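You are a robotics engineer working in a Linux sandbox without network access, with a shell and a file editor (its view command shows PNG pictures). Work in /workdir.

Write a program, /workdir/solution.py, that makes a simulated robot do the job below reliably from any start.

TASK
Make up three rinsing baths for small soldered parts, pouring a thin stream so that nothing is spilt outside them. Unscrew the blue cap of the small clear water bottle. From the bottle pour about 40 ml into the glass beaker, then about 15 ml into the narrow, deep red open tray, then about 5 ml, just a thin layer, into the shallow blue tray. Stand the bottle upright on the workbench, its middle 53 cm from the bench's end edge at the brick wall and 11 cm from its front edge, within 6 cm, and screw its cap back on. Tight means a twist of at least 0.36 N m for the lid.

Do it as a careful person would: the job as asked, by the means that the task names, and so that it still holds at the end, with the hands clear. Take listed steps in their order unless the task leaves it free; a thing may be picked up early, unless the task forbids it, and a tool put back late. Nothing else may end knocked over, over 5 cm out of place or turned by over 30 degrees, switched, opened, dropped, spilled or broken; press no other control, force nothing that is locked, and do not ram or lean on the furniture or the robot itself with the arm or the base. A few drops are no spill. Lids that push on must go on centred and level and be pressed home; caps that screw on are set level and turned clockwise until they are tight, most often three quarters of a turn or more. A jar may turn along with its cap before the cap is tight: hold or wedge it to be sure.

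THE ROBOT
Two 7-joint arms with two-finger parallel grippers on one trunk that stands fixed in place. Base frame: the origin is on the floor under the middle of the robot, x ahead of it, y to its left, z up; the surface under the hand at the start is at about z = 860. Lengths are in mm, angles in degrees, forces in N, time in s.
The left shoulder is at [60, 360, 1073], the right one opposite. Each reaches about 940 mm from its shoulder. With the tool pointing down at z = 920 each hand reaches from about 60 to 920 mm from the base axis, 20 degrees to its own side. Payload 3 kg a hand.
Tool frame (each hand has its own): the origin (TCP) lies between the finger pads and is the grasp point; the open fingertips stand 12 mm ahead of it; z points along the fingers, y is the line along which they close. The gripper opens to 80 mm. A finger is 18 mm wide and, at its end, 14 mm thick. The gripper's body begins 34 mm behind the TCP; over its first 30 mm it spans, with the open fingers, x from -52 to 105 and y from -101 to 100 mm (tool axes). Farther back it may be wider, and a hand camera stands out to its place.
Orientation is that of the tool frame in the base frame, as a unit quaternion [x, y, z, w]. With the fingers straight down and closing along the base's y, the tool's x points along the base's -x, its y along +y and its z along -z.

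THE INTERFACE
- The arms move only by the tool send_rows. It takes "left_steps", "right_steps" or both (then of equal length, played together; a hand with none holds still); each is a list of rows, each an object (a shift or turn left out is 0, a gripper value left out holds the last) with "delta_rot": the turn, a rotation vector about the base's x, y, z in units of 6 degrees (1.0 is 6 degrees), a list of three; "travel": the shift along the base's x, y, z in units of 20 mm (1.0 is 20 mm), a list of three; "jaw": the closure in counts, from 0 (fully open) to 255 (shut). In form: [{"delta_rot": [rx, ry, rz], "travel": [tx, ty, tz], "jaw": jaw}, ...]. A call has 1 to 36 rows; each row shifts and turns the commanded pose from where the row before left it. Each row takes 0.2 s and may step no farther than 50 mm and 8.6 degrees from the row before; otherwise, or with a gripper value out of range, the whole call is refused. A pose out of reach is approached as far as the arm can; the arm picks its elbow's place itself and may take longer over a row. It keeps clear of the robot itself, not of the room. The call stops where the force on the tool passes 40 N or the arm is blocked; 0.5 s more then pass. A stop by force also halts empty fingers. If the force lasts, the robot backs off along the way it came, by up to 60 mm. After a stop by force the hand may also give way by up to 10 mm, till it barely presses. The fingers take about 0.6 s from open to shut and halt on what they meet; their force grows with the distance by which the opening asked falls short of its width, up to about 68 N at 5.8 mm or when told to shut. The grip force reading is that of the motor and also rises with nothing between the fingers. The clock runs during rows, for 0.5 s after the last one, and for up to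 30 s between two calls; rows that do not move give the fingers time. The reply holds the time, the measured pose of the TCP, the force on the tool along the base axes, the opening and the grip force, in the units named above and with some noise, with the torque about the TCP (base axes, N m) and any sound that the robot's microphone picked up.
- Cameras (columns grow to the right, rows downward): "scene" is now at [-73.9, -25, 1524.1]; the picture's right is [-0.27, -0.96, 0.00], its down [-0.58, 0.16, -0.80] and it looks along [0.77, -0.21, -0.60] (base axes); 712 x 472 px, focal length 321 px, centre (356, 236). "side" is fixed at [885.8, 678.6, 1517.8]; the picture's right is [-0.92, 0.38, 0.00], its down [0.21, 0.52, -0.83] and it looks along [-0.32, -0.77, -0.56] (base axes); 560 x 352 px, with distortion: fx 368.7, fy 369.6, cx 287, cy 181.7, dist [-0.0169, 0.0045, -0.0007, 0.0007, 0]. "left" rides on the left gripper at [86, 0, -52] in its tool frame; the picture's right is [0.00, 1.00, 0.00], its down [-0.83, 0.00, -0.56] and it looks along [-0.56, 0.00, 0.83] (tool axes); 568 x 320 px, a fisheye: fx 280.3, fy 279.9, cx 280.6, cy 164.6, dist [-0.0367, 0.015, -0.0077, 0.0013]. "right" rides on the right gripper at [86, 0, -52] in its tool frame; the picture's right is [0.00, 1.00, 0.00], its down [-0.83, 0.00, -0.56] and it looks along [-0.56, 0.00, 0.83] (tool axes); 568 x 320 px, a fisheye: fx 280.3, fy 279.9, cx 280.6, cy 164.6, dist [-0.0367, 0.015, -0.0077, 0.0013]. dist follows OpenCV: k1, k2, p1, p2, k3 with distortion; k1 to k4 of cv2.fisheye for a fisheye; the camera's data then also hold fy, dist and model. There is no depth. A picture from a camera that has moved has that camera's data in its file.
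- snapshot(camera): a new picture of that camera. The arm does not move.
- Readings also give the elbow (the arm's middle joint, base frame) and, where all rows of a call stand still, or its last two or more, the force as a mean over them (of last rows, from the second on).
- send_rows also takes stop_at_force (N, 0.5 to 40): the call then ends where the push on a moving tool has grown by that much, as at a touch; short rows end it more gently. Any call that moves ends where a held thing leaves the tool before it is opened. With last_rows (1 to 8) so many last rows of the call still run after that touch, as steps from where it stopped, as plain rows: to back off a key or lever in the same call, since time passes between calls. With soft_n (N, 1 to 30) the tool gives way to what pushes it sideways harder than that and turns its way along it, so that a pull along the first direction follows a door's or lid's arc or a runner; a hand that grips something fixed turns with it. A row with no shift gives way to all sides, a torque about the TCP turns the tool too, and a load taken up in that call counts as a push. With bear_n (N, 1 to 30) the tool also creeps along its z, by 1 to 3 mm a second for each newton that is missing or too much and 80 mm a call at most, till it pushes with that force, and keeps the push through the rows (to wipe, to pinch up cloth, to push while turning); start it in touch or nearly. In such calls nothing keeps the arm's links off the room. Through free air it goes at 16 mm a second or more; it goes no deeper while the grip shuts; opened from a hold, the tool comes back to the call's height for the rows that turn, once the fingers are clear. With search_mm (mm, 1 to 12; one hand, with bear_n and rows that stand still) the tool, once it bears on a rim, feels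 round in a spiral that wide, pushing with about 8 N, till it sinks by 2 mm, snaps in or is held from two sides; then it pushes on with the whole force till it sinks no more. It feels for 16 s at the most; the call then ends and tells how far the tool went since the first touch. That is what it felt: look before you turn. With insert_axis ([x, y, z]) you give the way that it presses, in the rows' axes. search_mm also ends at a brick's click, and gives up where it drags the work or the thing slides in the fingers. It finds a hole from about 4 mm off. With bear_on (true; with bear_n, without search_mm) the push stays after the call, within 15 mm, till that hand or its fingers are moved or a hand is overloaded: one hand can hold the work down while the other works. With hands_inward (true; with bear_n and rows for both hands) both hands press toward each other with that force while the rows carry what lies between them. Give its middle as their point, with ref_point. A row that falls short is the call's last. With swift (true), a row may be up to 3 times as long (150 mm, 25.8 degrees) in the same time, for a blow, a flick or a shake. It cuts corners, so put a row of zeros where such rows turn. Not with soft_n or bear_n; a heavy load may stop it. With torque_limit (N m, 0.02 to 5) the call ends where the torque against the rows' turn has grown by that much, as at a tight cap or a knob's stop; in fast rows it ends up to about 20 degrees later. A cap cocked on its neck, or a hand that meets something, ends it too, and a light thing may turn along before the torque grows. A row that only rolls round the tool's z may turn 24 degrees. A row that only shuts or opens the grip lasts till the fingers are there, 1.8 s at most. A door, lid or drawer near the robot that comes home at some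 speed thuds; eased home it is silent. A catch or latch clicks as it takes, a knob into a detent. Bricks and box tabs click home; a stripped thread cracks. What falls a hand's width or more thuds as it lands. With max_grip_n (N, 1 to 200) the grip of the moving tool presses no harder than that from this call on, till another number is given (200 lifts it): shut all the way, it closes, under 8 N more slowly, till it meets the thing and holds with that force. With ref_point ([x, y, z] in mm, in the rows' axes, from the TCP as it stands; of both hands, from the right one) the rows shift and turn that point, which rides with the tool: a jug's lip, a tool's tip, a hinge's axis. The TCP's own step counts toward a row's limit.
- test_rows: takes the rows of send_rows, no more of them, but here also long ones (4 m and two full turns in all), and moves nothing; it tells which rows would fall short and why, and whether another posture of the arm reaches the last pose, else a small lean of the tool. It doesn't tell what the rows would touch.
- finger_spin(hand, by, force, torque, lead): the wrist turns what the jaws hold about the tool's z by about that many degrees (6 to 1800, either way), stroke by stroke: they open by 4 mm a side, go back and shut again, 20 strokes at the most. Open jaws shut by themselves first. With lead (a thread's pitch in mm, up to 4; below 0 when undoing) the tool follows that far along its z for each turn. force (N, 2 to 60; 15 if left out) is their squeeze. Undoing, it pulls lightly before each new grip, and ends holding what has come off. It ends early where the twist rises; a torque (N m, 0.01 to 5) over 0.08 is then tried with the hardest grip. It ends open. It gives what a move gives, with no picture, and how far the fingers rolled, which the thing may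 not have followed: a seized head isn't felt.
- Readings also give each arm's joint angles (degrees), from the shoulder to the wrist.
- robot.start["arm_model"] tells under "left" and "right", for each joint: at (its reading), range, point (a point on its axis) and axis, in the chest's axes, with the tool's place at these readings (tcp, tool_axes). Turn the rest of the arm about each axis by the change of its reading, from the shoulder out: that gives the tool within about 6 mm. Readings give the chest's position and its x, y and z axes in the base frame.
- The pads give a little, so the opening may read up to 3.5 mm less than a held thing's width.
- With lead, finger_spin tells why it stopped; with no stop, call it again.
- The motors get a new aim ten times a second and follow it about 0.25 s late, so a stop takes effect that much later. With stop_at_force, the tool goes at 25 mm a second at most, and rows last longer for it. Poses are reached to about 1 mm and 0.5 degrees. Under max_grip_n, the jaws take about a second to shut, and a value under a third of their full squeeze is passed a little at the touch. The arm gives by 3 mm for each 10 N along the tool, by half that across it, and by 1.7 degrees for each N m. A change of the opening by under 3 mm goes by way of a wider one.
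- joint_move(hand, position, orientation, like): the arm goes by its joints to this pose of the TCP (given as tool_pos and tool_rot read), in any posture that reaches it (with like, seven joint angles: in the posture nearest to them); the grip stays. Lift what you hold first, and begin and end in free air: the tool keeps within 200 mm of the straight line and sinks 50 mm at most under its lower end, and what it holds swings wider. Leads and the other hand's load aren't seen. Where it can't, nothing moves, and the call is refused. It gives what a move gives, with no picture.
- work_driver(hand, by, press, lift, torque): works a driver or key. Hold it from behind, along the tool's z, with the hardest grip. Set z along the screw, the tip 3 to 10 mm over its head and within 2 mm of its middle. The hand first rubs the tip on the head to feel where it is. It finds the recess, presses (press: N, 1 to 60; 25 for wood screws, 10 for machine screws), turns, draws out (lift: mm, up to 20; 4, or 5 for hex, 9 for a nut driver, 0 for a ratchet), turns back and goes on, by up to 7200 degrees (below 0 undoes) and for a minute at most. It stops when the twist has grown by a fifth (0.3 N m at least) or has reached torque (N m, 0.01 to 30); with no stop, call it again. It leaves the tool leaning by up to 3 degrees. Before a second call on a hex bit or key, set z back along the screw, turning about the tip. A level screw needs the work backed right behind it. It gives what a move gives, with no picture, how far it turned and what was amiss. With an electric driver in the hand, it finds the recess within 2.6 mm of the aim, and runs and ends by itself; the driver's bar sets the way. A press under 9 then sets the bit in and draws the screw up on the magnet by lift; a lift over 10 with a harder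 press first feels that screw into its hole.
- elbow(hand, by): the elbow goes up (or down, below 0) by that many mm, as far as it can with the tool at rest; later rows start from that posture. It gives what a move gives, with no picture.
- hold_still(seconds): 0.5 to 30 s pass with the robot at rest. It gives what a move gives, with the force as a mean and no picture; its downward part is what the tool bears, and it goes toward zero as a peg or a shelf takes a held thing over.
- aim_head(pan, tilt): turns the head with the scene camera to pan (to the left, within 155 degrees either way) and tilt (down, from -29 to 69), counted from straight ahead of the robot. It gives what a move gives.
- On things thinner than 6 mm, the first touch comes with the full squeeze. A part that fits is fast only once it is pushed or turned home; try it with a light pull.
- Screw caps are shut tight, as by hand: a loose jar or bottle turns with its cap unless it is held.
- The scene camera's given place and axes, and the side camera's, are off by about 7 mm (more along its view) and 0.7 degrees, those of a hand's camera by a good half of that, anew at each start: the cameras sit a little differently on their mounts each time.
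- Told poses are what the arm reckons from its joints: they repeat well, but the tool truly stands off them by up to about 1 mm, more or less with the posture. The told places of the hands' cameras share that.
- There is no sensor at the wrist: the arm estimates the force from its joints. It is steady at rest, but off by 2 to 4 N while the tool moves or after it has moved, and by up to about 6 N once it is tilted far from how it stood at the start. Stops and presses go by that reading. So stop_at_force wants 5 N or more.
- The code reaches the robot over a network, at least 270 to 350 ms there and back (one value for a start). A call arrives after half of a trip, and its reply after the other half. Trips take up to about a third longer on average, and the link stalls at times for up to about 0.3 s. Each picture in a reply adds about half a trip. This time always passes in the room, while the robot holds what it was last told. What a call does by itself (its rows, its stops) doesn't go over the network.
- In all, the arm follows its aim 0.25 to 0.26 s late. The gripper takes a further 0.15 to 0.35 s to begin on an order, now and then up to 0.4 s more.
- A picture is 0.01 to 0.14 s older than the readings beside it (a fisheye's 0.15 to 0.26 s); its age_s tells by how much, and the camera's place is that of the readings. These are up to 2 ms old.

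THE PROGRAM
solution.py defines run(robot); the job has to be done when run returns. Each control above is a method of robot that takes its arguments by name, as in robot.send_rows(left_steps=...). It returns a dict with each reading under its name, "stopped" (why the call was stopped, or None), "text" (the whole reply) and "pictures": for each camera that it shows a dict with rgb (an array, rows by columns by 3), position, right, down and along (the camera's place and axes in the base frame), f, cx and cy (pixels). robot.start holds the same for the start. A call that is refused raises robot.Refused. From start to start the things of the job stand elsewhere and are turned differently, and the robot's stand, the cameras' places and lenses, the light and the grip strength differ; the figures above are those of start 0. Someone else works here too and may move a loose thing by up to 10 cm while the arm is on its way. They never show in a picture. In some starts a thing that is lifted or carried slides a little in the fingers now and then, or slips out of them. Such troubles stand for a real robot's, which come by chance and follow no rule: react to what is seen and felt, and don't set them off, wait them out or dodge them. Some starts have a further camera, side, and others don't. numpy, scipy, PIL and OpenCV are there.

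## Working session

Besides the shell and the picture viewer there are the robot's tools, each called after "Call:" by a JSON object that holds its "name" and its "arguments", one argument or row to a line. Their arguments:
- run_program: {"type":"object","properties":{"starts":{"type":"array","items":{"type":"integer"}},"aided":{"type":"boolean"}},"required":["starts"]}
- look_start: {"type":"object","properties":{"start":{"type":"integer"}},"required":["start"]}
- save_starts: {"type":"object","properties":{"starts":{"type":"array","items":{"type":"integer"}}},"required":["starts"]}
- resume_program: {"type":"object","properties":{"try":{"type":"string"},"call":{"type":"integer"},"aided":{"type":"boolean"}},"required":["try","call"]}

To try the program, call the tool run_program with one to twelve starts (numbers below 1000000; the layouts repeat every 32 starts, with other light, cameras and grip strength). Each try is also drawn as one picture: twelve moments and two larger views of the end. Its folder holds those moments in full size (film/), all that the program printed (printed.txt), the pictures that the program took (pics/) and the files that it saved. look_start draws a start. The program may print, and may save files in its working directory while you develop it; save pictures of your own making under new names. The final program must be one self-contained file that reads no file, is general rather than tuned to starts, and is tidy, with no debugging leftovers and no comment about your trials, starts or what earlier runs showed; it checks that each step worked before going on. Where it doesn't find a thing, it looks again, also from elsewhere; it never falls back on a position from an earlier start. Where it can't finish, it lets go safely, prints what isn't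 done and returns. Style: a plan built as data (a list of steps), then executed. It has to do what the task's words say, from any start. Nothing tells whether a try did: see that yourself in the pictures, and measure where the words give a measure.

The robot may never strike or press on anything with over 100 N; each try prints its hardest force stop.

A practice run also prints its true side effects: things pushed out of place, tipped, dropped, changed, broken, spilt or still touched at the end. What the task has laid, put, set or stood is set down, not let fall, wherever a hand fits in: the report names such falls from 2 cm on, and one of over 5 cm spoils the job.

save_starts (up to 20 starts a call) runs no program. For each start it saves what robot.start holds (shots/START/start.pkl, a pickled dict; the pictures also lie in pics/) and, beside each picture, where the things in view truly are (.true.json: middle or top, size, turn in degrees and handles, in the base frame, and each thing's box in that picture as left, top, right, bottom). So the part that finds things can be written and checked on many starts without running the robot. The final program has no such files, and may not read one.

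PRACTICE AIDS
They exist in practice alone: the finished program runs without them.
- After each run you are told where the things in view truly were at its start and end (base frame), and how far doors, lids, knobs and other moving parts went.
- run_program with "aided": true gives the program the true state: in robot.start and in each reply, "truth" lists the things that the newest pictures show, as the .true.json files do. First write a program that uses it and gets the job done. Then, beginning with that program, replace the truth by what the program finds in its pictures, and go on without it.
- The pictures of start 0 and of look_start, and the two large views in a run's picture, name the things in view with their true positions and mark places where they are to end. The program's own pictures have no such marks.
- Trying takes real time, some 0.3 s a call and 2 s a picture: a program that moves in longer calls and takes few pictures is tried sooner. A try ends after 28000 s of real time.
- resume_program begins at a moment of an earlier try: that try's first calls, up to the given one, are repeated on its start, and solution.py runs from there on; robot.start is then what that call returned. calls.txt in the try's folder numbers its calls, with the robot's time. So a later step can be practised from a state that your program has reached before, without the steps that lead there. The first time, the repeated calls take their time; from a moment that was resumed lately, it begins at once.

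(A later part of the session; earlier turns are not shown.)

View /workdir/runs/034_start39/film.png

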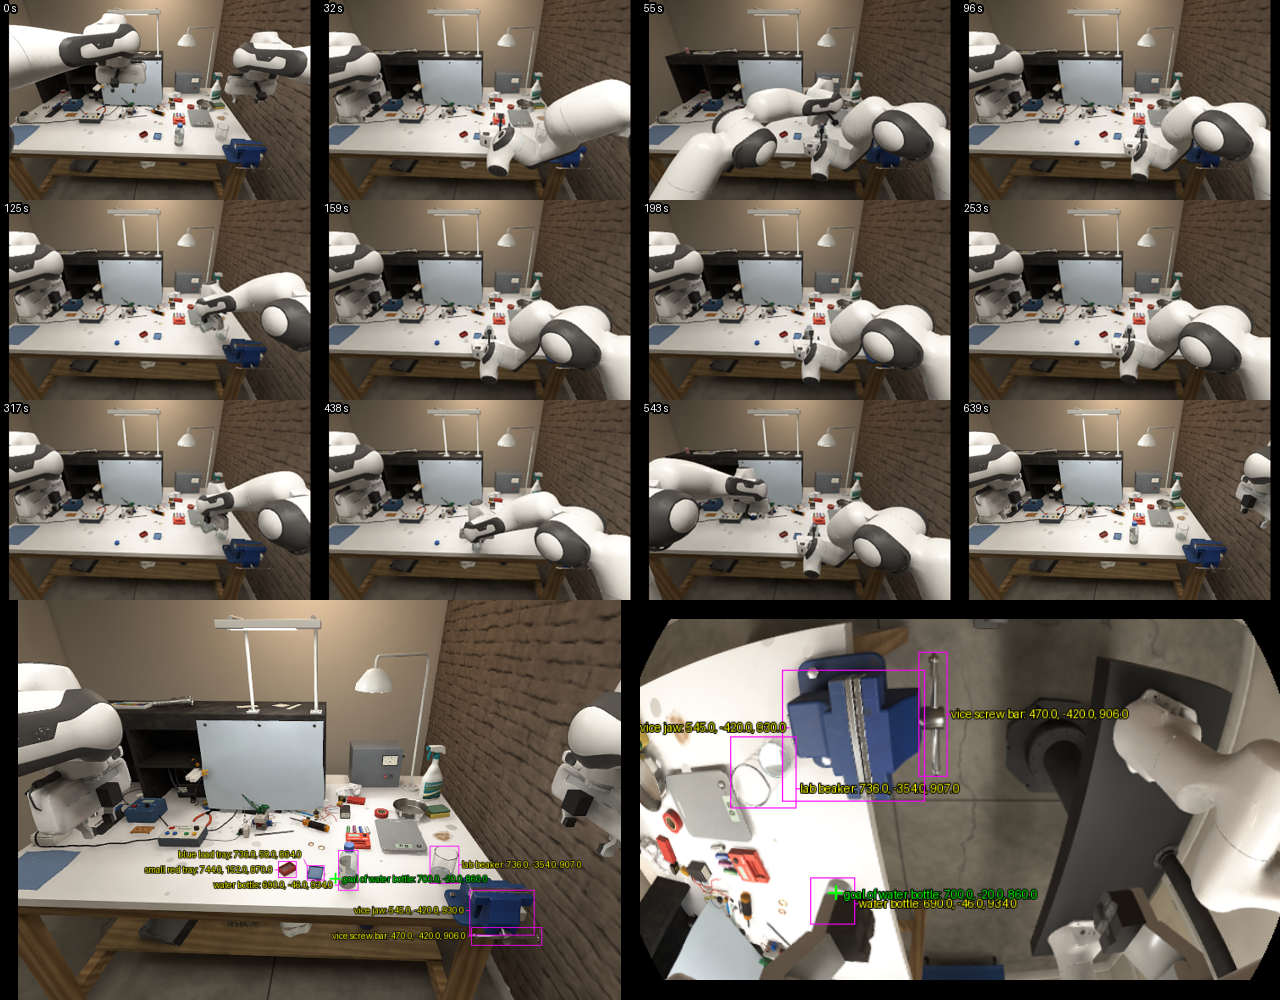

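```bash
cd /workdir && sed -n 1,215p runs/034_start39/log.txt | grep -vE "find_thing \('[a-z ]*', None" | cut -c1-175 | sed -n 1,175p
```

```text
   0    0.0 STEP 0 find the bench and the things on it
   0    0.0   find_bench ([586.4, -547.0], -0.12)
   1    2.6 l 9  [444.5, 353.2, 1049.8] F [1.2, -0.5, 2.7] M [-0.06, -0.06, 0.08] w 80.2 0.1 J [5.0, -28.0, -4.0, 150.0, -2.0, 58.0, 2.0]  
   2    2.6 snapshot left 
   3    5.7 l 9  [638.5, 172.4, 1129.3] F [2.7, -0.8, 1.1] M [-0.01, 0.17, -0.03] w 80.2 0.1 J [12.0, 9.0, 6.0, 99.0, -1.0, 73.0, 19.0]  
   4    5.7 snapshot left 
   4    5.7   find_mount [5.2, -0.6, 4.8, 0.5]
   5   10.0 l 14  [429.8, 459.7, 1229.4] F [0.8, 0.1, 1.9] M [-0.07, -0.07, 0.06] w 80.2 0.1 J [8.0, -33.0, -17.0, 126.0, -9.0, 86.0, -96.0]  
   6   12.8 r 10  [443.1, -117.4, 1049.6] F [1.1, 0.8, 0.0] M [-0.23, 0.04, 0.07] w 80.2 0.1 J [14.0, -16.0, 18.0, 138.0, 6.0, 57.0, 28.0]  
   7   12.8 snapshot right 
   8   15.7 r 8  [637.0, -247.4, 1129.8] F [-0.1, 0.6, 0.2] M [-0.15, 0.08, 0.03] w 80.2 0.0 J [4.0, 5.0, 7.0, 104.0, -1.0, 72.0, 12.0]  
   9   15.7 snapshot right 
   9   15.7   find_mount None
  10   19.0 r 9  [427.2, -46.9, 1074.9] F [1.4, 0.6, -0.3] M [-0.11, -0.09, -0.02] w 80.2 0.1 J [17.0, -12.0, 22.0, 131.0, 5.0, 61.0, 36.0]  
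  11   19.0 snapshot right 
  11   19.0   find_mount None
  12   21.7 r 6  [426.9, -187.0, 1074.4] F [0.7, 1.1, 0.1] M [-0.19, -0.13, 0.04] w 80.2 0.0 J [13.0, -26.0, 11.0, 144.0, 6.0, 61.0, 20.0]  
  13   21.7 snapshot right 
  13   21.7   find_mount None
  13   21.7   find_bench ([589.9, -544.3], 0.17)
  13   21.7   find_thing ('beaker', ([739.3, -352.9], 0, 8.9))
  13   21.7   find_thing ('red tray', ([746.7, 150.2], -47, 3.1))
  13   21.7   find_thing ('blue tray', ([740.7, 54.2], -3, 3.7))
  13   21.7   find_thing ('bottle', ([676.0, -77.4], 0, 3.2))
  13   21.7   find_thing ('red tray', ([746.3, 150.3], -46, 2.0))
  13   21.7   find_thing ('bottle', ([675.0, -75.7], 8, 3.3))
  13   21.7   find_thing ('beaker', ([735.3, -345.9], 0, 2.1))
  13   21.7   find_thing ('red tray', ([742.4, 161.2], -48, 5.6))
  13   21.7   find_thing ('beaker', ([736.3, -344.9], 0, 1.5))
  13   21.7   find_thing ('red tray', ([742.7, 161.9], -47, 4.4))
  13   21.7   find_thing ('blue tray', ([736.5, 68.7], -9, 5.3))
  13   21.7 bench [589.9, -544.3] 0.2 {'beaker': ([736.3, -344.9], 0, 1.5), 'red tray': ([746.3, 150.3], -46, 2.0), 'blue tray': ([740.7, 54.2], -3, 3.7), 'bottle': ([676.0, -
  13   21.7 STEP 1 take hold of the bottle
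  14   31.8 r 27  [581.9, -66.4, 1074.5] F [3.5, 0.2, 0.2] M [-0.06, -0.09, -0.21] w 80.2 0.0 J [25.0, 3.0, 16.0, 136.0, -125.0, 64.0, -33.0]  
  15   31.8 snapshot right 
  15   31.8   find_thing ('beaker', ([738.3, -368.9], 0, 6.5))
  15   31.8   find_thing ('red tray', ([744.8, 142.5], -45, 3.1))
  15   31.8   find_thing ('bottle', ([674.3, -89.0], -2, 1.4))
  16   34.5 r 5  [580.1, -78.5, 965.3] F [2.6, 0.7, 0.2] M [0.01, 0.02, -0.22] w 80.2 0.1 J [26.0, 17.0, 15.0, 137.0, -130.0, 75.0, -23.0]  
  17   34.5 snapshot right 
  17   34.5   find_thing ('red tray', ([745.6, 143.4], -46, 3.7))
  17   34.5   find_thing ('blue tray', ([738.7, 48.9], -7, 2.4))
  17   34.5   find_thing ('bottle', ([678.5, -89.5], -2, 3.4))
  18   37.7 r 7  [663.3, -87.8, 923.0] F [3.3, 1.1, 0.2] M [-0.14, -0.03, -0.34] w 80.2 0.0 J [24.0, 30.0, 11.0, 124.0, -139.0, 72.0, -22.0]  
  19   37.7 snapshot right 
  19   37.7   find_ring ([670.6, -88.4, 993.5], [70.15, -0.99, 7.02])
  20   39.3 r 1  [668.2, -88.2, 922.1] F [3.8, 1.1, 1.0] M [-0.1, 0.17, -0.26] w 80.2 0.0 J [23.0, 30.0, 11.0, 123.0, -139.0, 72.0, -22.0]  
  21   40.3 r 1  [670.4, -88.4, 923.3] F [3.6, 1.3, 0.4] M [-0.18, 0.06, -0.41] w 80.2 0.1 J [23.0, 30.0, 11.0, 123.0, -139.0, 72.0, -22.0]  
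  22   43.3 r 1 {'max_grip_n': 50.0} [670.3, -88.5, 923.6] F [3.6, 0.7, 0.6] M [-0.14, 0.07, -0.55] w 53.6 40.8 J [23.0, 30.0, 11.0, 123.0, -139.0, 72.0, -22.0]  
  23   43.3 snapshot right 
  23   43.3   find_ring None
  23   43.3   find_ring ([669.5, -100.3, 993.5], [69.53, 11.12, 0.03])
  23   43.3   shows_cap True
  23   43.3 STEP 2 unscrew the cap
  24   48.8 l 17  [670.5, -88.9, 1054.4] F [0.3, 1.2, 3.3] M [-0.14, 0.05, 0.12] w 44.1 0.1 J [30.0, 44.0, 11.0, 56.0, -8.0, 81.0, -11.0]  
  25   50.8 l 6  [670.5, -88.8, 1009.4] F [2.5, -0.4, 0.5] M [-0.02, 0.07, 0.0] w 44.1 0.2 J [30.0, 44.0, 10.0, 62.0, -8.0, 74.0, -11.0]  
  26   52.6 l 1 {'max_grip_n': 55.0} [670.9, -88.1, 1009.2] F [3.0, 0.2, 1.4] M [-0.17, 0.14, 0.05] w 28.5 50.2 J [30.0, 44.0, 10.0, 63.0, -8.0, 74.0, -11.0]  
  27   55.0 l 8 {'swift': True} [670.7, -89.7, 1010.3] F [1.3, -4.6, 3.4] M [0.21, -0.15, -0.05] w 28.5 49.7 J [38.0, 44.0, -3.0, 62.0, 2.0, 74.0, 73.0]  
  28   58.3 l 9 {'swift': True} [671.3, -89.2, 1010.5] F [1.6, 0.0, 2.3] M [-0.12, 0.0, 0.01] w 42.6 0.1 J [30.0, 44.0, 11.0, 62.0, -8.0, 74.0, -11.0]  
  29   59.9 l 1 {'max_grip_n': 55.0} [670.7, -88.4, 1010.1] F [2.9, -0.3, 2.5] M [-0.01, -0.11, 0.07] w 28.9 51.9 J [30.0, 44.0, 11.0, 63.0, -8.0, 74.0, -11.0]  
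  30   62.3 l 8 {'swift': True} [670.4, -89.3, 1011.2] F [2.8, -2.4, 1.5] M [-0.06, -0.06, -0.01] w 28.9 51.4 J [38.0, 44.0, -3.0, 62.0, 2.0, 74.0, 74.0]  
  31   65.3 l 9 {'swift': True} [671.0, -88.1, 1010.5] F [2.0, 0.2, 1.6] M [-0.1, -0.01, 0.06] w 42.6 0.1 J [30.0, 44.0, 11.0, 62.0, -8.0, 75.0, -11.0]  
  32   67.2 l 1 {'max_grip_n': 55.0} [671.2, -88.9, 1011.0] F [1.6, 1.5, 2.4] M [0.07, -0.07, -0.02] w 28.5 51.1 J [30.0, 45.0, 11.0, 62.0, -8.0, 75.0, -11.0]  
  33   69.6 l 8 {'swift': True} [670.0, -89.9, 1012.3] F [3.3, -2.4, 0.3] M [-0.1, 0.22, 0.07] w 28.5 52.0 J [38.0, 44.0, -3.0, 62.0, 2.0, 74.0, 74.0]  
  34   72.4 l 9 {'swift': True} [670.4, -87.8, 1012.9] F [1.4, -0.3, 0.7] M [0.09, 0.13, 0.19] w 42.6 0.0 J [29.0, 44.0, 11.0, 62.0, -8.0, 75.0, -11.0]  
  35   74.0 l 1 {'max_grip_n': 55.0} [670.5, -87.5, 1012.8] F [1.1, 1.1, 1.3] M [0.06, -0.03, 0.06] w 28.5 50.9 J [29.0, 44.0, 11.0, 62.0, -8.0, 74.0, -11.0]  
  36   76.5 l 8 {'swift': True} [669.6, -89.2, 1013.4] F [1.3, -3.8, 2.1] M [0.03, 0.12, 0.04] w 28.5 51.1 J [38.0, 44.0, -2.0, 62.0, 2.0, 74.0, 73.0]  
  37   78.6 l 6 {'stop_at_force': 8} [669.6, -88.5, 1021.7] F [1.5, -5.4, 0.0] M [0.19, 0.06, -0.06] w 28.5 51.0 J [38.0, 43.0, -2.0, 62.0, 2.0, 75.0, 73.0]  
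  38   80.4 l 5  [670.1, -87.7, 1059.0] F [3.0, 0.6, 0.8] M [-0.19, 0.1, 0.09] w 28.5 50.9 J [38.0, 43.0, -2.0, 56.0, 2.0, 81.0, 73.0]  
  38   80.4 STEP 3 lay the cap aside
  39   84.2 l 15  [657.5, 306.7, 889.8] F [1.8, -2.2, 1.7] M [0.2, 0.19, 0.14] w 28.5 50.7 J [14.0, 23.0, -9.0, 116.0, 5.0, 41.0, 1.0]  
  40   86.8 l 10 {'stop_at_force': 6.0} [658.2, 306.8, 874.4] F [0.5, 1.7, 2.3] M [-0.29, -0.1, 0.1] w 28.5 51.0 J [14.0, 25.0, -9.0, 116.0, 6.0, 39.0, 1.0] stopped in row 9 (
  41   89.0 l 5  [657.3, 307.1, 944.8] F [0.9, 0.8, 1.1] M [-0.19, 0.03, 0.07] w 49.8 0.1 J [14.0, 18.0, -9.0, 115.0, 4.0, 48.0, 2.0]  
  42   89.0 snapshot left 
  42   89.0   find_thing ('red tray', ([745.1, 151.5], -45, 3.1))
  42   89.0   find_thing ('blue tray', ([738.8, 55.9], -7, 4.9))
  42   89.0   find_thing ('cap', ([661.8, 306.3], -6, 0.9))
  43   94.0 l 16  [428.9, 459.4, 1229.6] F [0.4, 0.6, 2.7] M [-0.16, -0.09, 0.11] w 49.8 0.1 J [14.0, -35.0, -22.0, 126.0, -12.0, 87.0, -93.0]  
  44   95.6 l 0 joint_move [430.3, 460.1, 1229.7] F  J [-4.0, -32.0, -8.0, 126.0, -4.0, 86.0, -101.0] 
  45   95.6 snapshot right 
  45   95.6   find_ring ([669.4, -100.4, 993.7], [69.72, 11.2, -0.1])
  45   95.6 STEP 4 pour 40 ml into the beaker
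  46   98.3 r 6  [670.2, -88.0, 1075.9] F [2.5, 0.3, -2.7] M [-0.11, 0.02, -0.21] w 53.6 41.0 J [22.0, 11.0, 11.0, 124.0, -133.0, 58.0, -33.0]  
  47  100.1 r 5  [558.5, -154.1, 1075.1] F [4.0, 0.0, -2.3] M [-0.16, 0.09, -0.27] w 53.6 40.4 J [22.0, -8.0, 12.0, 148.0, -130.0, 61.0, -28.0]  
  48  101.6 hold_still  
  49  101.6 snapshot right 
  49  101.6   find_ring ([556.8, -166.2, 1145.3], [69.85, 11.12, -0.42])
  49  101.6   find_level (np.float64(69.42), np.float64(149.3))
  49  101.6   find_thing ('red tray', ([744.8, 143.3], -46, 4.0))
  49  101.6   find_thing ('blue tray', ([736.8, 48.7], -6, 3.5))
  49  101.6   gauge 149.3 shift [0.1, 0.01, -0.55]
  50  101.6 test_rows  
  50  101.6   feasible ('right', -61, np.int64(0), 115)
  51  106.6 r 15  [561.4, -266.2, 1068.8] F [3.6, 1.2, -2.9] M [-0.42, 0.33, -0.23] w 53.6 40.3 J [19.0, -8.0, 3.0, 132.0, -47.0, 59.0, -71.0]  
  52  106.6 snapshot right 
  52  106.6   find_thing ('beaker', ([730.3, -361.9], 0, 1.3))
  53  106.6 test_rows  
  53  106.6   feasible ('right', -70, np.int64(0), 115)
  54  109.4 r 4  [569.9, -255.4, 1069.2] F [3.3, 0.2, -2.3] M [-0.04, 0.14, -0.41] w 53.6 40.1 J [20.0, -2.0, 4.0, 126.0, -44.0, 67.0, -65.0]  
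  55  109.4 snapshot right 
  55  109.4   find_thing ('beaker', ([729.3, -359.9], 0, 1.2))
  56  113.6 r 13  [709.4, -269.0, 1009.8] F [1.9, -0.4, -1.8] M [-0.09, -0.06, -0.11] w 53.6 40.5 J [11.0, 21.0, 4.0, 101.0, -31.0, 59.0, -80.0]  
  57  113.6 snapshot right 
  57  113.6   find_ring ([720.1, -332.8, 1039.3], [69.72, 11.17, -0.12])
  57  113.6   shows_bath True
  58  117.0 r 10  [707.8, -265.4, 980.7] F [1.8, 0.0, -3.2] M [-0.01, 0.13, -0.02] w 53.6 40.1 J [3.0, 23.0, 8.0, 102.0, -14.0, 55.0, -91.0]  
  59  125.0 r 36  [707.8, -264.6, 985.1] F [1.3, 1.2, -1.5] M [-0.21, -0.05, 0.1] w 53.6 40.2 J [4.0, 23.0, 7.0, 101.0, -16.0, 56.0, -90.0]  
  60  128.2 r 12  [711.8, -278.1, 1069.1] F [3.3, -0.1, -2.5] M [-0.01, 0.22, -0.24] w 53.6 40.1 J [16.0, 19.0, 1.0, 98.0, -44.0, 68.0, -74.0]  
  60  128.2   pour 149.3-24.3 ready 0.0/3.5
  61  132.2 r 16  [559.7, -154.8, 1075.1] F [3.6, 0.1, -1.9] M [-0.14, -0.12, -0.31] w 53.6 39.9 J [26.0, -8.0, 8.0, 148.0, -129.0, 61.0, -29.0]  
  62  133.7 hold_still  
  63  133.7 snapshot right 
  63  133.7   find_ring ([557.7, -166.5, 1145.5], [69.91, 11.06, -0.47])
  63  133.7   find_level (np.float64(56.65), np.float64(121.1))
  63  133.7   find_thing ('red tray', ([744.0, 143.1], -46, 4.0))
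  63  133.7   find_thing ('blue tray', ([736.2, 48.5], -6, 3.3))
  63  133.7   gauge 121.1 shift [0.13, -0.05, -0.61]
  64  133.7 test_rows  
  64  133.7   feasible ('right', -70, np.int64(0), 115)
  65  139.2 r 16  [570.9, -255.9, 1068.7] F [2.8, 0.6, -1.4] M [-0.04, 0.48, -0.26] w 53.6 40.0 J [22.0, -2.0, 2.0, 125.0, -44.0, 68.0, -66.0]  
  66  139.2 snapshot right 
  66  139.2   find_thing ('beaker', ([729.3, -359.9], 0, 1.2))
  67  143.6 r 13  [707.6, -267.5, 1019.5] F [1.4, 0.6, -1.5] M [-0.28, 0.08, -0.13] w 53.6 39.4 J [13.0, 20.0, 1.0, 102.0, -30.0, 59.0, -80.0]  
  68  143.6 snapshot right 
  68  143.6   find_ring ([718.3, -329.8, 1049.4], [68.3, 11.27, -1.65])
  69  146.5 r 8  [711.7, -277.0, 1068.0] F [2.8, -0.3, -2.5] M [-0.04, -0.03, -0.17] w 53.6 39.9 J [18.0, 19.0, -1.0, 99.0, -44.0, 67.0, -74.0]  
  70  150.7 r 16  [558.9, -153.8, 1075.1] F [3.8, 0.7, -0.6] M [0.02, 0.16, -0.48] w 53.6 39.9 J [29.0, -7.0, 6.0, 148.0, -129.0, 62.0, -29.0]  
  71  152.8 r 6  [658.4, -13.5, 1074.8] F [2.4, 0.1, -0.5] M [-0.13, 0.13, -0.26] w 53.6 40.3 J [34.0, 15.0, 4.0, 119.0, -131.0, 56.0, -33.0]  
  72  152.8 snapshot right 
  72  152.8   find_ring ([656.9, -25.4, 1143.7], [68.39, 11.17, -1.8])
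  73  155.5 r 7  [658.7, -13.7, 933.2] F [3.2, 0.4, -0.7] M [-0.19, 0.16, -0.28] w 53.6 39.9 J [35.0, 31.0, 4.0, 118.0, -137.0, 68.0, -23.0]  
  74  157.6 r 9 {'stop_at_force': 6.0} [659.1, -13.7, 924.4] F [3.7, 1.0, 0.2] M [-0.1, 0.06, -0.36] w 53.6 39.8 J [35.0, 32.0, 4.0, 117.0, -137.0, 68.0, -22.0] stopped in row
  75  159.0 r 1  [658.0, -13.9, 924.7] F [3.6, 1.0, 0.2] M [-0.13, 0.14, -0.38] w 61.6 0.0 J [35.0, 32.0, 4.0, 118.0, -137.0, 68.0, -22.0]  
  76  160.4 r 1  [658.0, -14.0, 924.7] F [3.7, 0.9, 0.2] M [-0.11, 0.16, -0.43] w 79.4 0.1 J [35.0, 32.0, 4.0, 118.0, -137.0, 68.0, -22.0]  
  77  160.4 snapshot right 
  77  160.4   find_ring ([666.2, -25.7, 991.3], [66.49, 11.29, 7.92])
  78  165.0 r 1 {'max_grip_n': 5} [658.0, -14.0, 924.7] F [3.7, 0.8, 0.1] M [-0.1, 0.22, -0.4] w 54.0 2.9 J [35.0, 32.0, 4.0, 118.0, -137.0, 68.0, -22.0]  
  79  167.2 r 7  [659.3, -13.7, 919.2] F [4.5, 0.8, 5.1] M [-0.06, 0.24, -0.26] w 54.0 3.9 J [35.0, 33.0, 4.0, 117.0, -137.0, 69.0, -22.0]  
  80  169.0 r 1  [659.3, -13.7, 919.2] F [3.9, 0.9, 0.5] M [-0.03, 0.27, -0.23] w 61.9 0.2 J [35.0, 33.0, 4.0, 117.0, -137.0, 69.0, -22.0]  
  81  170.4 r 1  [659.3, -13.7, 919.2] F [4.0, 0.9, 0.6] M [-0.01, 0.22, -0.28] w 79.8 0.1 J [35.0, 33.0, 4.0, 117.0, -137.0, 69.0, -22.0]  
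  82  170.4 snapshot right 
  82  170.4   find_ring ([669.1, -27.0, 991.3], [71.59, 12.37, 9.84])
  83  174.8 r 1 {'max_grip_n': 5} [659.4, -13.7, 919.2] F [4.0, 1.0, 0.4] M [-0.03, 0.22, -0.33] w 54.0 6.9 J [35.0, 33.0, 4.0, 117.0, -137.0, 69.0, -22.0]  
  84  176.4 r 4  [659.2, -13.6, 917.2] F [3.6, -0.1, 9.5] M [-0.05, 0.03, -0.35] w 54.0 7.3 J [35.0, 34.0, 4.0, 117.0, -137.0, 70.0, -21.0]  
  85  178.6 r 1  [659.2, -13.6, 917.0] F [3.9, 0.9, 0.1] M [0.13, 0.07, -0.36] w 61.9 0.1 J [35.0, 34.0, 4.0, 117.0, -137.0, 70.0, -21.0]  
  86  180.0 r 1  [659.2, -13.6, 917.1] F [4.0, 0.8, 0.2] M [0.15, 0.05, -0.4] w 79.8 0.0 J [35.0, 34.0, 4.0, 117.0, -137.0, 70.0, -21.0]  
  87  180.0 snapshot right 
  87  180.0   find_ring ([670.6, -26.7, 991.3], [73.59, 11.89, 12.02])
  88  184.3 r 1 {'max_grip_n': 5} [659.2, -13.6, 917.1] F [3.9, 1.1, 0.3] M [0.11, 0.1, -0.44] w 54.0 7.1 J [35.0, 34.0, 4.0, 117.0, -137.0, 70.0, -21.0]  
  89  185.3 r 1  [659.2, -13.6, 917.1] F [4.0, 1.0, 0.3] M [0.09, 0.11, -0.42] w 54.0 7.1 J [35.0, 34.0, 4.0, 117.0, -137.0, 70.0, -21.0]  
  90  186.7 r 1  [659.2, -13.6, 917.1] F [3.9, 0.8, 0.2] M [0.09, 0.09, -0.43] w 61.9 0.1 J [35.0, 34.0, 4.0, 117.0, -137.0, 70.0, -21.0]  
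  91  188.1 r 1  [659.2, -13.6, 917.1] F [3.9, 0.8, 0.1] M [0.1, 0.1, -0.38] w 79.8 0.0 J [35.0, 34.0, 4.0, 117.0, -137.0, 70.0, -21.0]  
  92  188.1 snapshot right 
  92  188.1   find_ring ([671.1, -25.7, 991.3], [73.59, 10.85, 12.53])
  93  191.5 r 10  [563.0, -11.8, 1071.7] F [2.9, 0.8, 0.1] M [-0.06, 0.17, -0.26] w 79.8 0.1 J [38.0, 5.0, 8.0, 134.0, -126.0, 64.0, -33.0]  
  94  192.5 r 1  [561.4, -23.3, 1074.9] F [2.5, 1.9, -0.5] M [-0.02, 0.07, -0.29] w 79.8 0.0 J [38.0, 3.0, 8.0, 136.0, -126.0, 63.0, -32.0]  
  95  192.5 snapshot right 
  95  192.5   find_thing ('beaker', ([739.3, -369.9], 0, 9.1))
  95  192.5   find_thing ('red tray', ([746.5, 143.3], -40, 3.4))
  95  192.5   find_thing ('bottle', ([666.2, -25.4], 2, 1.2))
  95  192.5   find_thing ('cap', ([661.2, 297.9], -1, 3.1))
  96  195.3 r 5  [571.3, -22.7, 965.2] F [2.9, 0.7, 1.1] M [0.03, 0.17, -0.23] w 79.8 0.1 J [38.0, 19.0, 8.0, 133.0, -130.0, 73.0, -23.0]  
  97  195.3 snapshot right 
  97  195.3   find_thing ('red tray', ([746.8, 142.7], -44, 3.1))
  97  195.3   find_thing ('blue tray', ([740.4, 48.4], -6, 2.5))
  97  195.3   find_thing ('bottle', ([668.9, -25.3], 0, 1.8))
  98  198.4 r 7  [654.6, -25.3, 923.0] F [2.3, 0.5, 0.0] M [-0.15, 0.11, -0.26] w 79.8 0.0 J [35.0, 32.0, 4.0, 119.0, -137.0, 69.0, -21.0]  
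  99  198.4 snapshot right 
  99  198.4   find_ring ([661.7, -25.4, 993.8], [70.18, -0.92, 6.88])
 100  200.0 r 1  [659.6, -25.1, 923.1] F [2.8, 1.1, 0.0] M [-0.04, 0.02, -0.4] w 79.8 0.1 J [34.0, 32.0, 4.0, 118.0, -137.0, 69.0, -22.0]  
 101  201.0 r 1  [661.4, -25.9, 923.0] F [2.5, 1.6, -0.3] M [-0.03, 0.05, -0.4] w 79.8 0.1 J [34.0, 32.0, 4.0, 118.0, -138.0, 69.0, -21.0]  
 102  204.7 r 1 {'max_grip_n': 50.0} [661.5, -25.3, 923.2] F [2.7, 1.3, -0.2] M [-0.08, -0.1, -0.4] w 53.6 38.6 J [34.0, 32.0, 4.0, 118.0, -137.0, 69.0, -21.0]  
 103  204.7 snapshot right 
 103  204.7   find_ring None
 103  204.7   find_ring ([661.7, -37.0, 994.3], [70.84, 10.56, 0.32])
```

```bash
cd /workdir && cat src/p2_vision.py
```

```text
# ---------------------------------------------------------------- pictures

CAMERA_PLACE = np.array([86.3, 0.0, -52.3])      # in the tool frame
CAMERA_AXES = np.array([[0, 1, 0], [-0.82686, 0, -0.56241], [-0.56241, 0, 0.82686]])


class View:
    """A picture from a hand's fisheye camera, and where that camera and its tool stood."""

    def __init__(self, picture, mount=(0.0, 0.0, 0.0, 0.0)):
        self.picture = picture
        told = np.array([picture["right"], picture["down"], picture["along"]], float)
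        self.place = np.array(picture["position"], float) + np.asarray(mount[:3]) @ told
        self.axes = turn(UP, mount[3]) @ told
        rot = Rotation.from_matrix(told.T @ CAMERA_AXES).as_matrix()
        self.tool = (picture["position"] - rot @ CAMERA_PLACE, rot)
        self.focal = np.array([picture["f"], picture["fy"]], float)
        self.centre = np.array([picture["cx"], picture["cy"]], float)
        self.lens = np.r_[np.array(picture["dist"][:4])[::-1], 1.0]
        self.size = np.array(picture["rgb"].shape[1::-1])
        self.hidden = np.zeros(self.size[::-1], np.uint8)

    @cached_property
    def rgb(self):
        """The picture, with the colour cast of its bright parts taken out."""
        rgb = self.picture["rgb"].astype(np.float32)
        top = rgb.max(-1)
        pale = (top > 0.5 * np.percentile(top, 90)) & (top < 250) & (rgb.min(-1) > 0.72 * top)
        if pale.sum() < 500:
            return rgb
        cast = np.median(rgb[pale] / top[pale, None], axis=0)
        return rgb * (cast.mean() / cast).astype(np.float32)

    @cached_property
    def light(self):
        return np.log(self.picture["rgb"].astype(np.float32).mean(-1) + 10)

    def tint(self, colour, blur=0.6):
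        """How red or blue each pixel is, whatever its brightness: 0 for grey."""
        rgb = cv2.GaussianBlur(self.rgb, (0, 0), blur)
        return excess(rgb, colour) / (rgb.sum(-1) + 40)

    def pixels(self, points):
        seen = (np.asarray(points, float) - self.place) @ self.axes.T
        off = np.hypot(seen[..., 0], seen[..., 1]) + 1e-9
        angle = np.arctan2(off, seen[..., 2])
        scale = angle * np.polyval(self.lens, np.minimum(angle, 1.2) ** 2) / off
        return seen[..., :2] * scale[..., None] * self.focal + self.centre

    def rays(self, pixels):
        flat = (np.asarray(pixels, float) - self.centre) / self.focal
        off = np.linalg.norm(flat, axis=-1, keepdims=True) + 1e-9
        angle = off
        for _ in range(6):
            angle = off / np.polyval(self.lens, angle ** 2)
        return np.concatenate([flat * np.sin(angle) / off, np.cos(angle)], -1) @ self.axes

    def meet(self, ray, height):
        """Where a ray from the camera is this high over the bench."""
        return self.place + ray * (BENCH_Z + height - self.place[2]) / ray[2]

    def holds(self, pixels, margin=2):
        inside = ((pixels >= margin) & (pixels < self.size - 1 - margin)).all(-1)
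        inside &= np.linalg.norm((pixels - self.centre) / self.focal, axis=-1) < 1.0
        return inside & (sample(self.hidden, pixels) == 0)

    def outline(self, points):
        return cv2.convexHull(self.pixels(points).astype(np.float32))[:, 0]

    def without(self, *bodies):
        """The same view, less what these convex bodies (points in the tool frame) cover."""
        view, (place, rot) = copy.copy(self), self.tool
        view.hidden = self.hidden.copy()
        for body in bodies:
            cv2.fillConvexPoly(view.hidden, self.outline(place + body @ rot.T).round().astype(np.int32), 1)
        return view

    def sample(self, image, points):
        return sample(image, self.pixels(points))


def sample(image, pixels):
    values = ndimage.map_coordinates(image, pixels.reshape(-1, 2).T[::-1], order=1, mode="nearest")
    return values.reshape(pixels.shape[:-1])


def peak(values):
    """The place of the greatest value, to a fraction of a step."""
    i = int(np.clip(np.argmax(values), 1, len(values) - 2))
    before, here, after = values[i - 1:i + 2]
    return i + float(np.clip(0.5 * (after - before) / max(2 * here - before - after, 1e-9), -1, 1))


# ---------------------------------------------------------------- a hand's camera on its mount

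PAD_HALF, PAD_TIP, PAD_ROOT, PAD_THICK = 9.0, 10.2, -4.5, 9.0


def pad_edges(opening):
    """Points on the outline of the two dark finger pads, and their outward ways (tool frame)."""
    points, outward = [], []
    for side in (-1, 1):
        inner, outer = side * opening / 2, side * (opening / 2 + PAD_THICK)
        for s in np.linspace(0.2, 0.8, 7):
            y, z = inner + s * (outer - inner), PAD_ROOT + s * (PAD_TIP - PAD_ROOT)
            points += [(PAD_HALF, y, PAD_TIP), (-PAD_HALF, y, PAD_ROOT), (PAD_HALF, outer, z)]
            outward += [(0, 0, 1), (0, 0, -1), (0, side, 0)]
    return np.array(points), np.array(outward, float)


def find_mount(pictures, opening=80.0):
    """How the camera sits off its told place (shift and roll), from the pads in its pictures."""
    pose = View(pictures[-1]).tool
    lights = [View(picture).light for picture in pictures]
    light = cv2.GaussianBlur(np.max(lights, axis=0), (0, 0), 0.8)
    points, outward = pad_edges(opening)
    points, outward = pose[0] + points @ pose[1].T, outward @ pose[1].T

    def outline(mount):
        view = View(pictures[-1], mount)
        at = view.pixels(points)
        return at, unit(view.pixels(points + outward) - at)

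    best = (-np.inf, None)
    shifts = grid(np.arange(-40, 41, 1.5), np.arange(-40, 41, 1.5)).reshape(-1, 1, 2)
    for depth in np.arange(-21, 22, 1.5):
        at, out = outline((0, 0, depth, 0))
        step = sample(light, at + 2 * out + shifts) - sample(light, at - 2 * out + shifts)
        score = np.clip(step, -0.3, 0.5).mean(1)
        best = max(best, (score.max(), at + shifts[score.argmax()]), key=lambda item: item[0])
    mount = np.r_[least_squares(lambda m: (outline((*m, 0))[0] - best[1]).ravel(), np.zeros(3)).x, 0]
    offsets = np.arange(-3, 3.1, 0.5)
    for _ in range(3):
        at, out = outline(mount)
        seen = at[:, 1] < len(light) - 4
        across = sample(np.exp(light), at[:, None] + offsets[:, None] * out[:, None])
        edge = at + out * np.array([[offsets[0] + 0.5 * peak(np.gradient(a))] for a in across])
        fit = least_squares(lambda m: np.r_[((outline(m)[0] - edge) * out).sum(1) * seen, 2 * m[3]], mount,
                            loss="soft_l1", f_scale=0.4)
        mount = fit.x
    worst_edge = np.median(np.abs(fit.fun[:-1]).reshape(2, -1, 3), axis=1).max()
    return mount if best[0] > 0.25 and worst_edge < 1.2 else None


# ---------------------------------------------------------------- the bench

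class Bench:
    """The bench top's frame: depth from its front edge, and distance from its end at the wall."""

    def __init__(self, corner, angle):
        self.corner, self.angle = np.asarray(corner, float), angle
        self.axes = yaw(angle)[:2, :2]

    def point(self, local, height=0.0):
        xy = self.corner + np.asarray(local, float) @ self.axes.T
        return np.concatenate([xy, np.full(xy.shape[:-1] + (1,), BENCH_Z + height)], -1)

    def local(self, points):
        return (np.asarray(points, float)[..., :2] - self.corner) @ self.axes


def edge_points(view, lines):
    """Where each line of points first passes from the dark beyond the bench on to its white top."""
    pixels = view.pixels(lines)
    grey = sample(view.rgb.min(-1), pixels)
    seen = view.holds(pixels)
    white = np.percentile(grey[seen], 85) if seen.any() else 255
    found = []
    for line, values, ok in zip(lines, grey, seen):
        run = np.convolve((values > 0.62 * white) & ok, np.ones(20), "valid") == 20
        i = int(run.argmax())
        if run.any() and i > 16 and ok[i - 16] and values[i - 16:i - 8].min() < 0.55 * white:
            top = np.median(values[i + 8:i + 20])
            found.append(line[i + int(np.argmax(values[i:] > 0.87 * top)) - 1, :2])
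    return np.reshape(found, (-1, 2))


def front_edge(view):
    """Slope and offset (x against y) of the bench's front edge, or None."""
    lines = Bench((0, 0), 0).point(grid(np.arange(-500, 600, 15), np.arange(350, 900, 2))[..., ::-1])
    x, y = edge_points(view, lines).T
    if len(x) < 20:
        return None
    fit = least_squares(lambda p: p[0] * y + p[1] - x, (0.0, np.median(x)), loss="cauchy",
                        f_scale=2, x_scale=(0.01, 1))
    return fit.x if (np.abs(fit.fun) < 5).sum() >= 20 else None


def end_edge(view, bench):
    """How far along the front edge the bench ends, or None."""
    lines = bench.point(grid(np.arange(130, 400, 8), np.arange(-850, -100, 2)))
    ends = bench.local(edge_points(view, lines))[:, 1]
    agree = np.abs(ends[:, None] - ends) < 6
    if len(ends) == 0 or agree.sum(1).max() < 10:
        return None
    return float(np.median(ends[agree[agree.sum(1).argmax()]]))


def find_bench(views):
    lines = [line for line in map(front_edge, views) if line is not None]
    if not lines:
        return None
    slope, offset = np.mean(lines, axis=0)
    bench = Bench((offset, 0), -math.degrees(math.atan(slope)))
    ends = [end for end in (end_edge(view, bench) for view in views) if end is not None]
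    if not ends:
        return None
    end = np.mean([end for end in ends if end < min(ends) + 25])
    return Bench(bench.point((0, end))[:2], bench.angle)


# ---------------------------------------------------------------- the things

def block(length, width, height):
    return np.array([(x * length / 2, y * width / 2, z * height)
                     for x in (-1, 1) for y in (-1, 1) for z in (0, 1)])


RING_Z, LIP_Z, CAP_Z = 131.3, 148.0, 135.0      # over the bottle's foot
BEAKER_RADIUS, BEAKER_HEIGHT = 35.0, 95.0
RING_CORE, RING_TUBE, INNER_RADIUS = 13.65, 1.0, 26.5
RING = drum(RING_CORE + RING_TUBE, -0.7, 0.7)
CAP = np.vstack([drum(15.2, 1.0, 15.0), drum(14.4, 0.0, 16.0)])

Shape = namedtuple("Shape", "colour points turns")
SHAPES = {
    "red tray": Shape("red", block(50, 34, 20), True),
    "blue tray": Shape("blue", block(60, 50, 8), True),
    "capped bottle": Shape("blue", np.vstack([CAP + CAP_Z * UP, RING + RING_Z * UP]), False),
    "open bottle": Shape("blue", RING + RING_Z * UP, False),
    "cap": Shape("blue", CAP, False),
}
Sighting = namedtuple("Sighting", "xy angle doubt")


class Patch:
    """A coloured patch in a picture, held as how far its outline reaches in each direction."""

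    ways = circle(1.0, n=36)[:, :2]

    def __init__(self, view, outline):
        self.view = view
        self.whole = bool(view.holds(outline).all())
        rays = view.rays(outline)
        self.ray = unit(rays.mean(0))
        sideways = unit(np.cross(self.ray, view.axes[1]))
        self.axes = np.array([sideways, np.cross(self.ray, sideways), self.ray])
        self.reach = self.support(view.place + rays)

    def support(self, points):
        seen = (points - self.view.place) @ self.axes.T
        return ((seen[:, :2] / np.maximum(seen[:, 2:], 1e-3)) @ self.ways.T).max(0)

    def facing(self, direction, degrees):
        """Which of the directions lie within so many degrees of this one in space."""
        return self.ways @ unit(self.axes[:2] @ direction) > math.cos(math.radians(degrees))

    def misfit(self, points):
        """By how many pixels a body's outline differs from the patch's, in each direction."""
        return (self.support(points) - self.reach) * self.view.focal[0]


def excess(rgb, colour):
    """By how much red or blue outweighs the other colours."""
    r, g, b = np.moveaxis(rgb, -1, 0)
    return b - r if colour == "blue" else r - np.maximum(g, b)


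def patches(view, colour):
    rgb = cv2.GaussianBlur(view.rgb, (0, 0), 0.6)
    labels, _ = ndimage.label(view.tint(colour) > 0.09)
    for i, box in enumerate(ndimage.find_objects(labels), 1):
        box = tuple(slice(max(s.start - 4, 0), s.stop + 4) for s in box)
        mine = labels[box] == i
        if mine.sum() < 40:
            continue
        amount = excess(rgb[box], colour)
        full = ndimage.maximum_filter(np.where(mine, amount, 0), 7)
        share = np.where(ndimage.binary_dilation(mine, iterations=3), amount / (full + 1e-9), 0)
        fine = cv2.resize(share, None, fx=4, fy=4, interpolation=cv2.INTER_LINEAR)
        dots = cv2.findNonZero((fine > 0.5).astype(np.uint8))
        yield Patch(view, (cv2.convexHull(dots)[:, 0] - 1.5) / 4 + (box[1].start, box[0].start))


def fit_shape(patch, name):
    """Where the thing stands if this patch is its outline, or None if it cannot be."""
    shape, view = SHAPES[name], patch.view
    height = shape.points[:, 2].mean()
    if not patch.whole or patch.ray[2] > -0.15:
        return None
    start = view.meet(patch.ray, height)
    pixel = np.linalg.norm(start - view.place) / view.focal[0]
    used = patch.facing(-UP, 115) if name == "open bottle" else slice(None)

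    def misfit(p):
        return patch.misfit(shape.points @ yaw(p[2]).T + on_bench(p[:2]))[used] + p[3]

    if abs(misfit((*start[:2], 0, 0)).mean()) * pixel > 8:
        return None
    fits = [least_squares(misfit, (*start[:2], angle, 0), loss="soft_l1", f_scale=0.7)
            for angle in ((0, 45, 90, 135) if shape.turns else (0,))]
    fit = min(fits, key=lambda f: f.cost)
    rough, swollen = np.sqrt(np.mean(fit.fun ** 2)) * pixel, abs(fit.x[3] + 1.3) * pixel
    if rough > 0.6 + 0.5 * pixel or swollen > 1.2 + 1.3 * pixel:
        return None
    return Sighting(fit.x[:2], wrap(fit.x[2], 180), (pixel + rough) / -patch.ray[2])


def rim_share(view, centre):
    """How much of the beaker's rim shows as a thin dark line, if that is its centre."""
    rings = centre + (BEAKER_RADIUS + np.arange(-4.5, 4.6, 0.5))[:, None, None] * circle(1.0, n=72)
    light = ndimage.gaussian_filter1d(view.sample(view.light, rings), 0.7, axis=1, mode="wrap")
    dark = np.minimum(light[:3].mean(0), light[-3:].mean(0)) - light[7:12].min(0) > 0.04
    return (dark & view.holds(view.pixels(rings[9]))).mean()


def find_beaker(view, bench, zone):
    """The beaker's thin dark rim, as the best circle of its size at its height."""
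    reach = int(BEAKER_RADIUS) + 8
    local = grid(np.arange(zone[0] - reach, zone[1] + reach), np.arange(zone[2] - reach, zone[3] + reach))
    pixels = view.pixels(bench.point(local, BEAKER_HEIGHT))
    seen = view.holds(pixels).astype(np.float32)
    light = sample(view.light, pixels)
    uu, vv, uv = (ndimage.gaussian_filter(light, 1.5, order) for order in ((2, 0), (0, 2), (1, 1)))
    weight = seen / (np.sqrt(uu ** 2 + vv ** 2 + 2 * uv ** 2) + 0.004)
    du, dv = np.moveaxis(grid(np.arange(-reach, reach + 1.0), np.arange(-reach, reach + 1.0)), -1, 0)
    radius = np.hypot(du, dv) + 1e-9
    rim = np.exp(-0.5 * ((radius - BEAKER_RADIUS) / 0.9) ** 2)
    rim = rim / rim.sum() / radius ** 2
    score = sum(cv2.filter2D((part * weight).astype(np.float32), -1, (rim * way).astype(np.float32))
                for part, way in ((uu, du * du), (vv, dv * dv), (uv, 2 * du * dv)))
    score = score[reach:-reach, reach:-reach]
    tops = sorted(np.argwhere(score == ndimage.maximum_filter(score, 15)), key=lambda top: -score[tuple(top)])
    centres = [bench.point((zone[0] + i, zone[2] + j), BEAKER_HEIGHT) for i, j in tops[:5]]
    share, centre = max(((rim_share(view, centre), centre) for centre in centres), key=lambda item: item[0])
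    way = centre - view.place
    if share < 0.62:
        return None
    return Sighting(centre[:2], 0.0, way @ way / view.focal[0] / -way[2] / share ** 2)


def find_thing(view, name, bench, zone):
    """The best sighting of a thing within a zone (depth from, to; distance from, to), or None."""
    if name == "beaker":
        return find_beaker(view, bench, zone)
    found = []
    for form in ("capped bottle", "open bottle") if name == "bottle" else (name,):
        for patch in patches(view, SHAPES[form].colour):
            depth, distance = bench.local(view.meet(patch.ray, SHAPES[form].points[:, 2].mean()))
            if zone[0] <= depth <= zone[1] and zone[2] <= distance <= zone[3]:
                found.append(fit_shape(patch, form))
    return min(filter(None, found), key=lambda sighting: sighting.doubt, default=None)


def shows_bath(view, name, sighting, ring):
    """Whether a bath is at its place, as seen through the neck of the bottle (ring: tool frame)."""
    if name == "beaker":
        centres = sighting.xy + grid(np.arange(-4, 5, 2), np.arange(-4, 5, 2)).reshape(-1, 2)
        return max(rim_share(view, on_bench(xy, BEAKER_HEIGHT)) for xy in centres) > 0.43
    shape, middle = SHAPES[name], on_bench(sighting.xy)
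    corners = view.outline(middle + shape.points @ yaw(sighting.angle).T)
    sides = np.roll(corners, -1, axis=0) - corners
    edge = np.vstack([corner + np.outer(np.arange(3, length - 3, 4) / length, side)
                      for corner, side, length in zip(corners, sides, np.linalg.norm(sides, axis=1))])
    outward = unit(np.gradient(edge, axis=0))[:, ::-1] * (1, -1)
    hoop = ring + circle(RING_CORE) @ LEVEL
    view = view.without(*(point + 2.0 * np.vstack([np.eye(3), -np.eye(3)]) for point in hoop))
    shifts = grid(np.arange(-90, 91, 3), np.arange(-90, 91, 3)).reshape(-1, 1, 2)
    inside, outside = edge - 3 * outward + shifts, edge + 4 * outward + shifts
    tint = view.tint(shape.colour, 1.5)
    steps = np.clip((sample(tint, inside) - sample(tint, outside)) / 0.02, -1, 1)
    score = (steps * (view.holds(inside) & view.holds(outside))).mean(1)
    pixel = np.linalg.norm(middle - view.place) / view.focal[0]
    in_place = np.linalg.norm(shifts[:, 0], axis=1) * pixel < 7
    return score[in_place].max() > max(score.max() - 0.08, 0.35)


def find_ring(view, near, axis, spread, standing=False):
    """Where the blue ring on the bottle's neck is, within spread of near, or None.

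    The ring of a standing bottle is looked for at the height of near alone."""
    toward = unit(np.cross(np.cross(axis, view.place - near), axis))
    radial = Rotation.from_rotvec(np.outer(np.linspace(-72, 72, 25), axis), degrees=True).apply(toward)
    pixel = np.linalg.norm(near - view.place) / view.focal[0]
    across = np.arange(-spread, spread + pixel, min(2 * pixel, 0.7)) / pixel
    if standing:
        ways, shifts = np.eye(3)[:2], grid(across, [0.0])
        depths = np.outer(across * pixel, toward)
    else:
        ways, shifts = np.eye(3), grid(across, across)
        count = 2 * math.ceil(spread / (60 * pixel ** 2)) + 1
        depths = np.outer(np.linspace(-spread, spread, count), unit(near - view.place))
    shifts = shifts.reshape(-1, 1, 2)

    def outline(offset, beyond=0.0):
        core = near + offset + RING_CORE * radial
        outward = unit(np.cross(core - view.place, np.cross(axis, radial)))
        return view.pixels(core + (RING_TUBE + beyond) * outward)

    tint = view.tint("blue", 1.0)
    best = (-np.inf, None)
    for depth in depths:
        inside, *outside = (sample(tint, outline(depth, beyond) + shifts)
                            for beyond in (-0.7, 0.5 + 1.5 * pixel, 3.0, 4.5))
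        score = np.clip(inside - np.maximum(np.max(outside, axis=0), 0), -0.1, 0.2).mean(1)
        best = max(best, (score.max(), outline(depth) + shifts[score.argmax()]), key=lambda item: item[0])
    if best[0] < 0.04:
        return None
    fit = least_squares(lambda p: (outline(p @ ways) - best[1]).ravel(), np.zeros(len(ways)))
    offsets = np.arange(-3, 3.1, 0.25)
    channels = cv2.split(cv2.GaussianBlur(view.rgb, (0, 0), 0.7))
    for _ in range(3):
        at = outline(fit.x @ ways)
        out = unit(outline(fit.x @ ways, 1.0) - at)
        colours = np.array([sample(c, at[:, None] + offsets[:, None] * out[:, None]) for c in channels])
        steep = np.linalg.norm(ndimage.gaussian_filter1d(colours, 2, order=1, mode="nearest"), axis=0)
        steep *= np.gradient(colours[2] - colours[0], axis=1) < 0
        edge = at + out * np.array([[offsets[0] + 0.25 * peak(row)] for row in steep])
        fit = least_squares(lambda p: ((outline(p @ ways) - edge) * out).sum(1), fit.x,
                            loss="cauchy", f_scale=0.3)
    sharp = np.median(np.abs(fit.fun)) < (0.9 if standing and best[0] > 0.1 else 0.45)
    return near + fit.x @ ways if sharp else None


def find_neck(view, xy, spread=13.0):
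    """The standing bottle near xy, by its ring alone, or None."""
    near = on_bench(xy, RING_Z)
    way = near - view.place
    if unit(way)[2] > -0.2 or not view.holds(view.pixels(near), 20):
        return None
    ring = find_ring(view, near, UP, spread, standing=True)
    return None if ring is None else Sighting(ring[:2], 0.0, way @ way / view.focal[0] / -way[2])


def shows_cap(view, ring, over):
    """Whether the held bottle's cap is seen so many mm over its ring (tool frame)."""
    place, rot = view.tool
    spots = circle(14.8, over) @ LEVEL
    spots = ring + spots[spots[:, 2] < -12]
    return np.median(view.sample(view.tint("blue"), place + spots @ rot.T)) > 0.12


def cap_pixels(view):
    """Which pixels the cap between the fingers covers."""
    place, rot = view.tool
    pixels = grid(*map(np.arange, view.size)).swapaxes(0, 1)
    near = np.linalg.norm(pixels - view.pixels(place + 7 * rot[:, 2]), axis=-1) < 48
    return ndimage.binary_erosion(near & (view.tint("blue") > 0.12))


def find_level(view, ring, axis, lowest, highest):
    """How high the water stands in the held bottle, from its edge on the far wall, or None.

    The edge is told by the water's green tinge, and then placed by its step in brightness."""
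    away = unit(np.cross(np.cross(axis, ring - view.place), axis))
    angles = np.radians(np.arange(-50, 51))
    around = Rotation.from_rotvec(np.outer(angles, axis)).apply(away)
    wall = ring + INNER_RADIUS * (around - np.outer(around[:, 2] / axis[2], axis))

    def unrolled(image, heights, slant=0.0):
        below_ring = heights[:, None] + slant * np.sin(angles) - RING_Z
        return view.sample(image, wall + below_ring[..., None] * axis)

    heights = np.arange(lowest - 3, highest + 3, 0.2)
    green = unrolled(np.log((view.rgb[..., 1] + 10) / (view.rgb[..., 0] + 10)), heights)
    steps = -ndimage.gaussian_filter(green, (4, 2), order=(1, 0))
    coloured = np.abs(ndimage.gaussian_filter(green, 2) - np.median(green)) > 0.2
    steps[ndimage.maximum_filter(coloured, (25, 9))] = 0
    middle = np.sort(steps[15:-15], axis=1)[:, 15:-25].mean(1)
    if middle.max() < 0.0012 or middle.argmax() in (0, len(middle) - 1):
        return None
    rough = heights[15] + 0.2 * peak(middle)
    heights, grey, profiles = rough + np.arange(-4, 4.1, 0.2), view.rgb.mean(-1), []
    for slant in np.arange(-3, 3.1, 0.25):
        steps = ndimage.gaussian_filter(unrolled(grey, heights, slant), 2, order=(1, 0))[11:-11]
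        profiles.append((steps / (np.abs(steps).max(0) + 0.3)).mean(1))
    sharpest = max(profiles, key=np.max)
    return heights[11] + 0.2 * peak(sharpest) if sharpest.max() > 0.4 else rough
```

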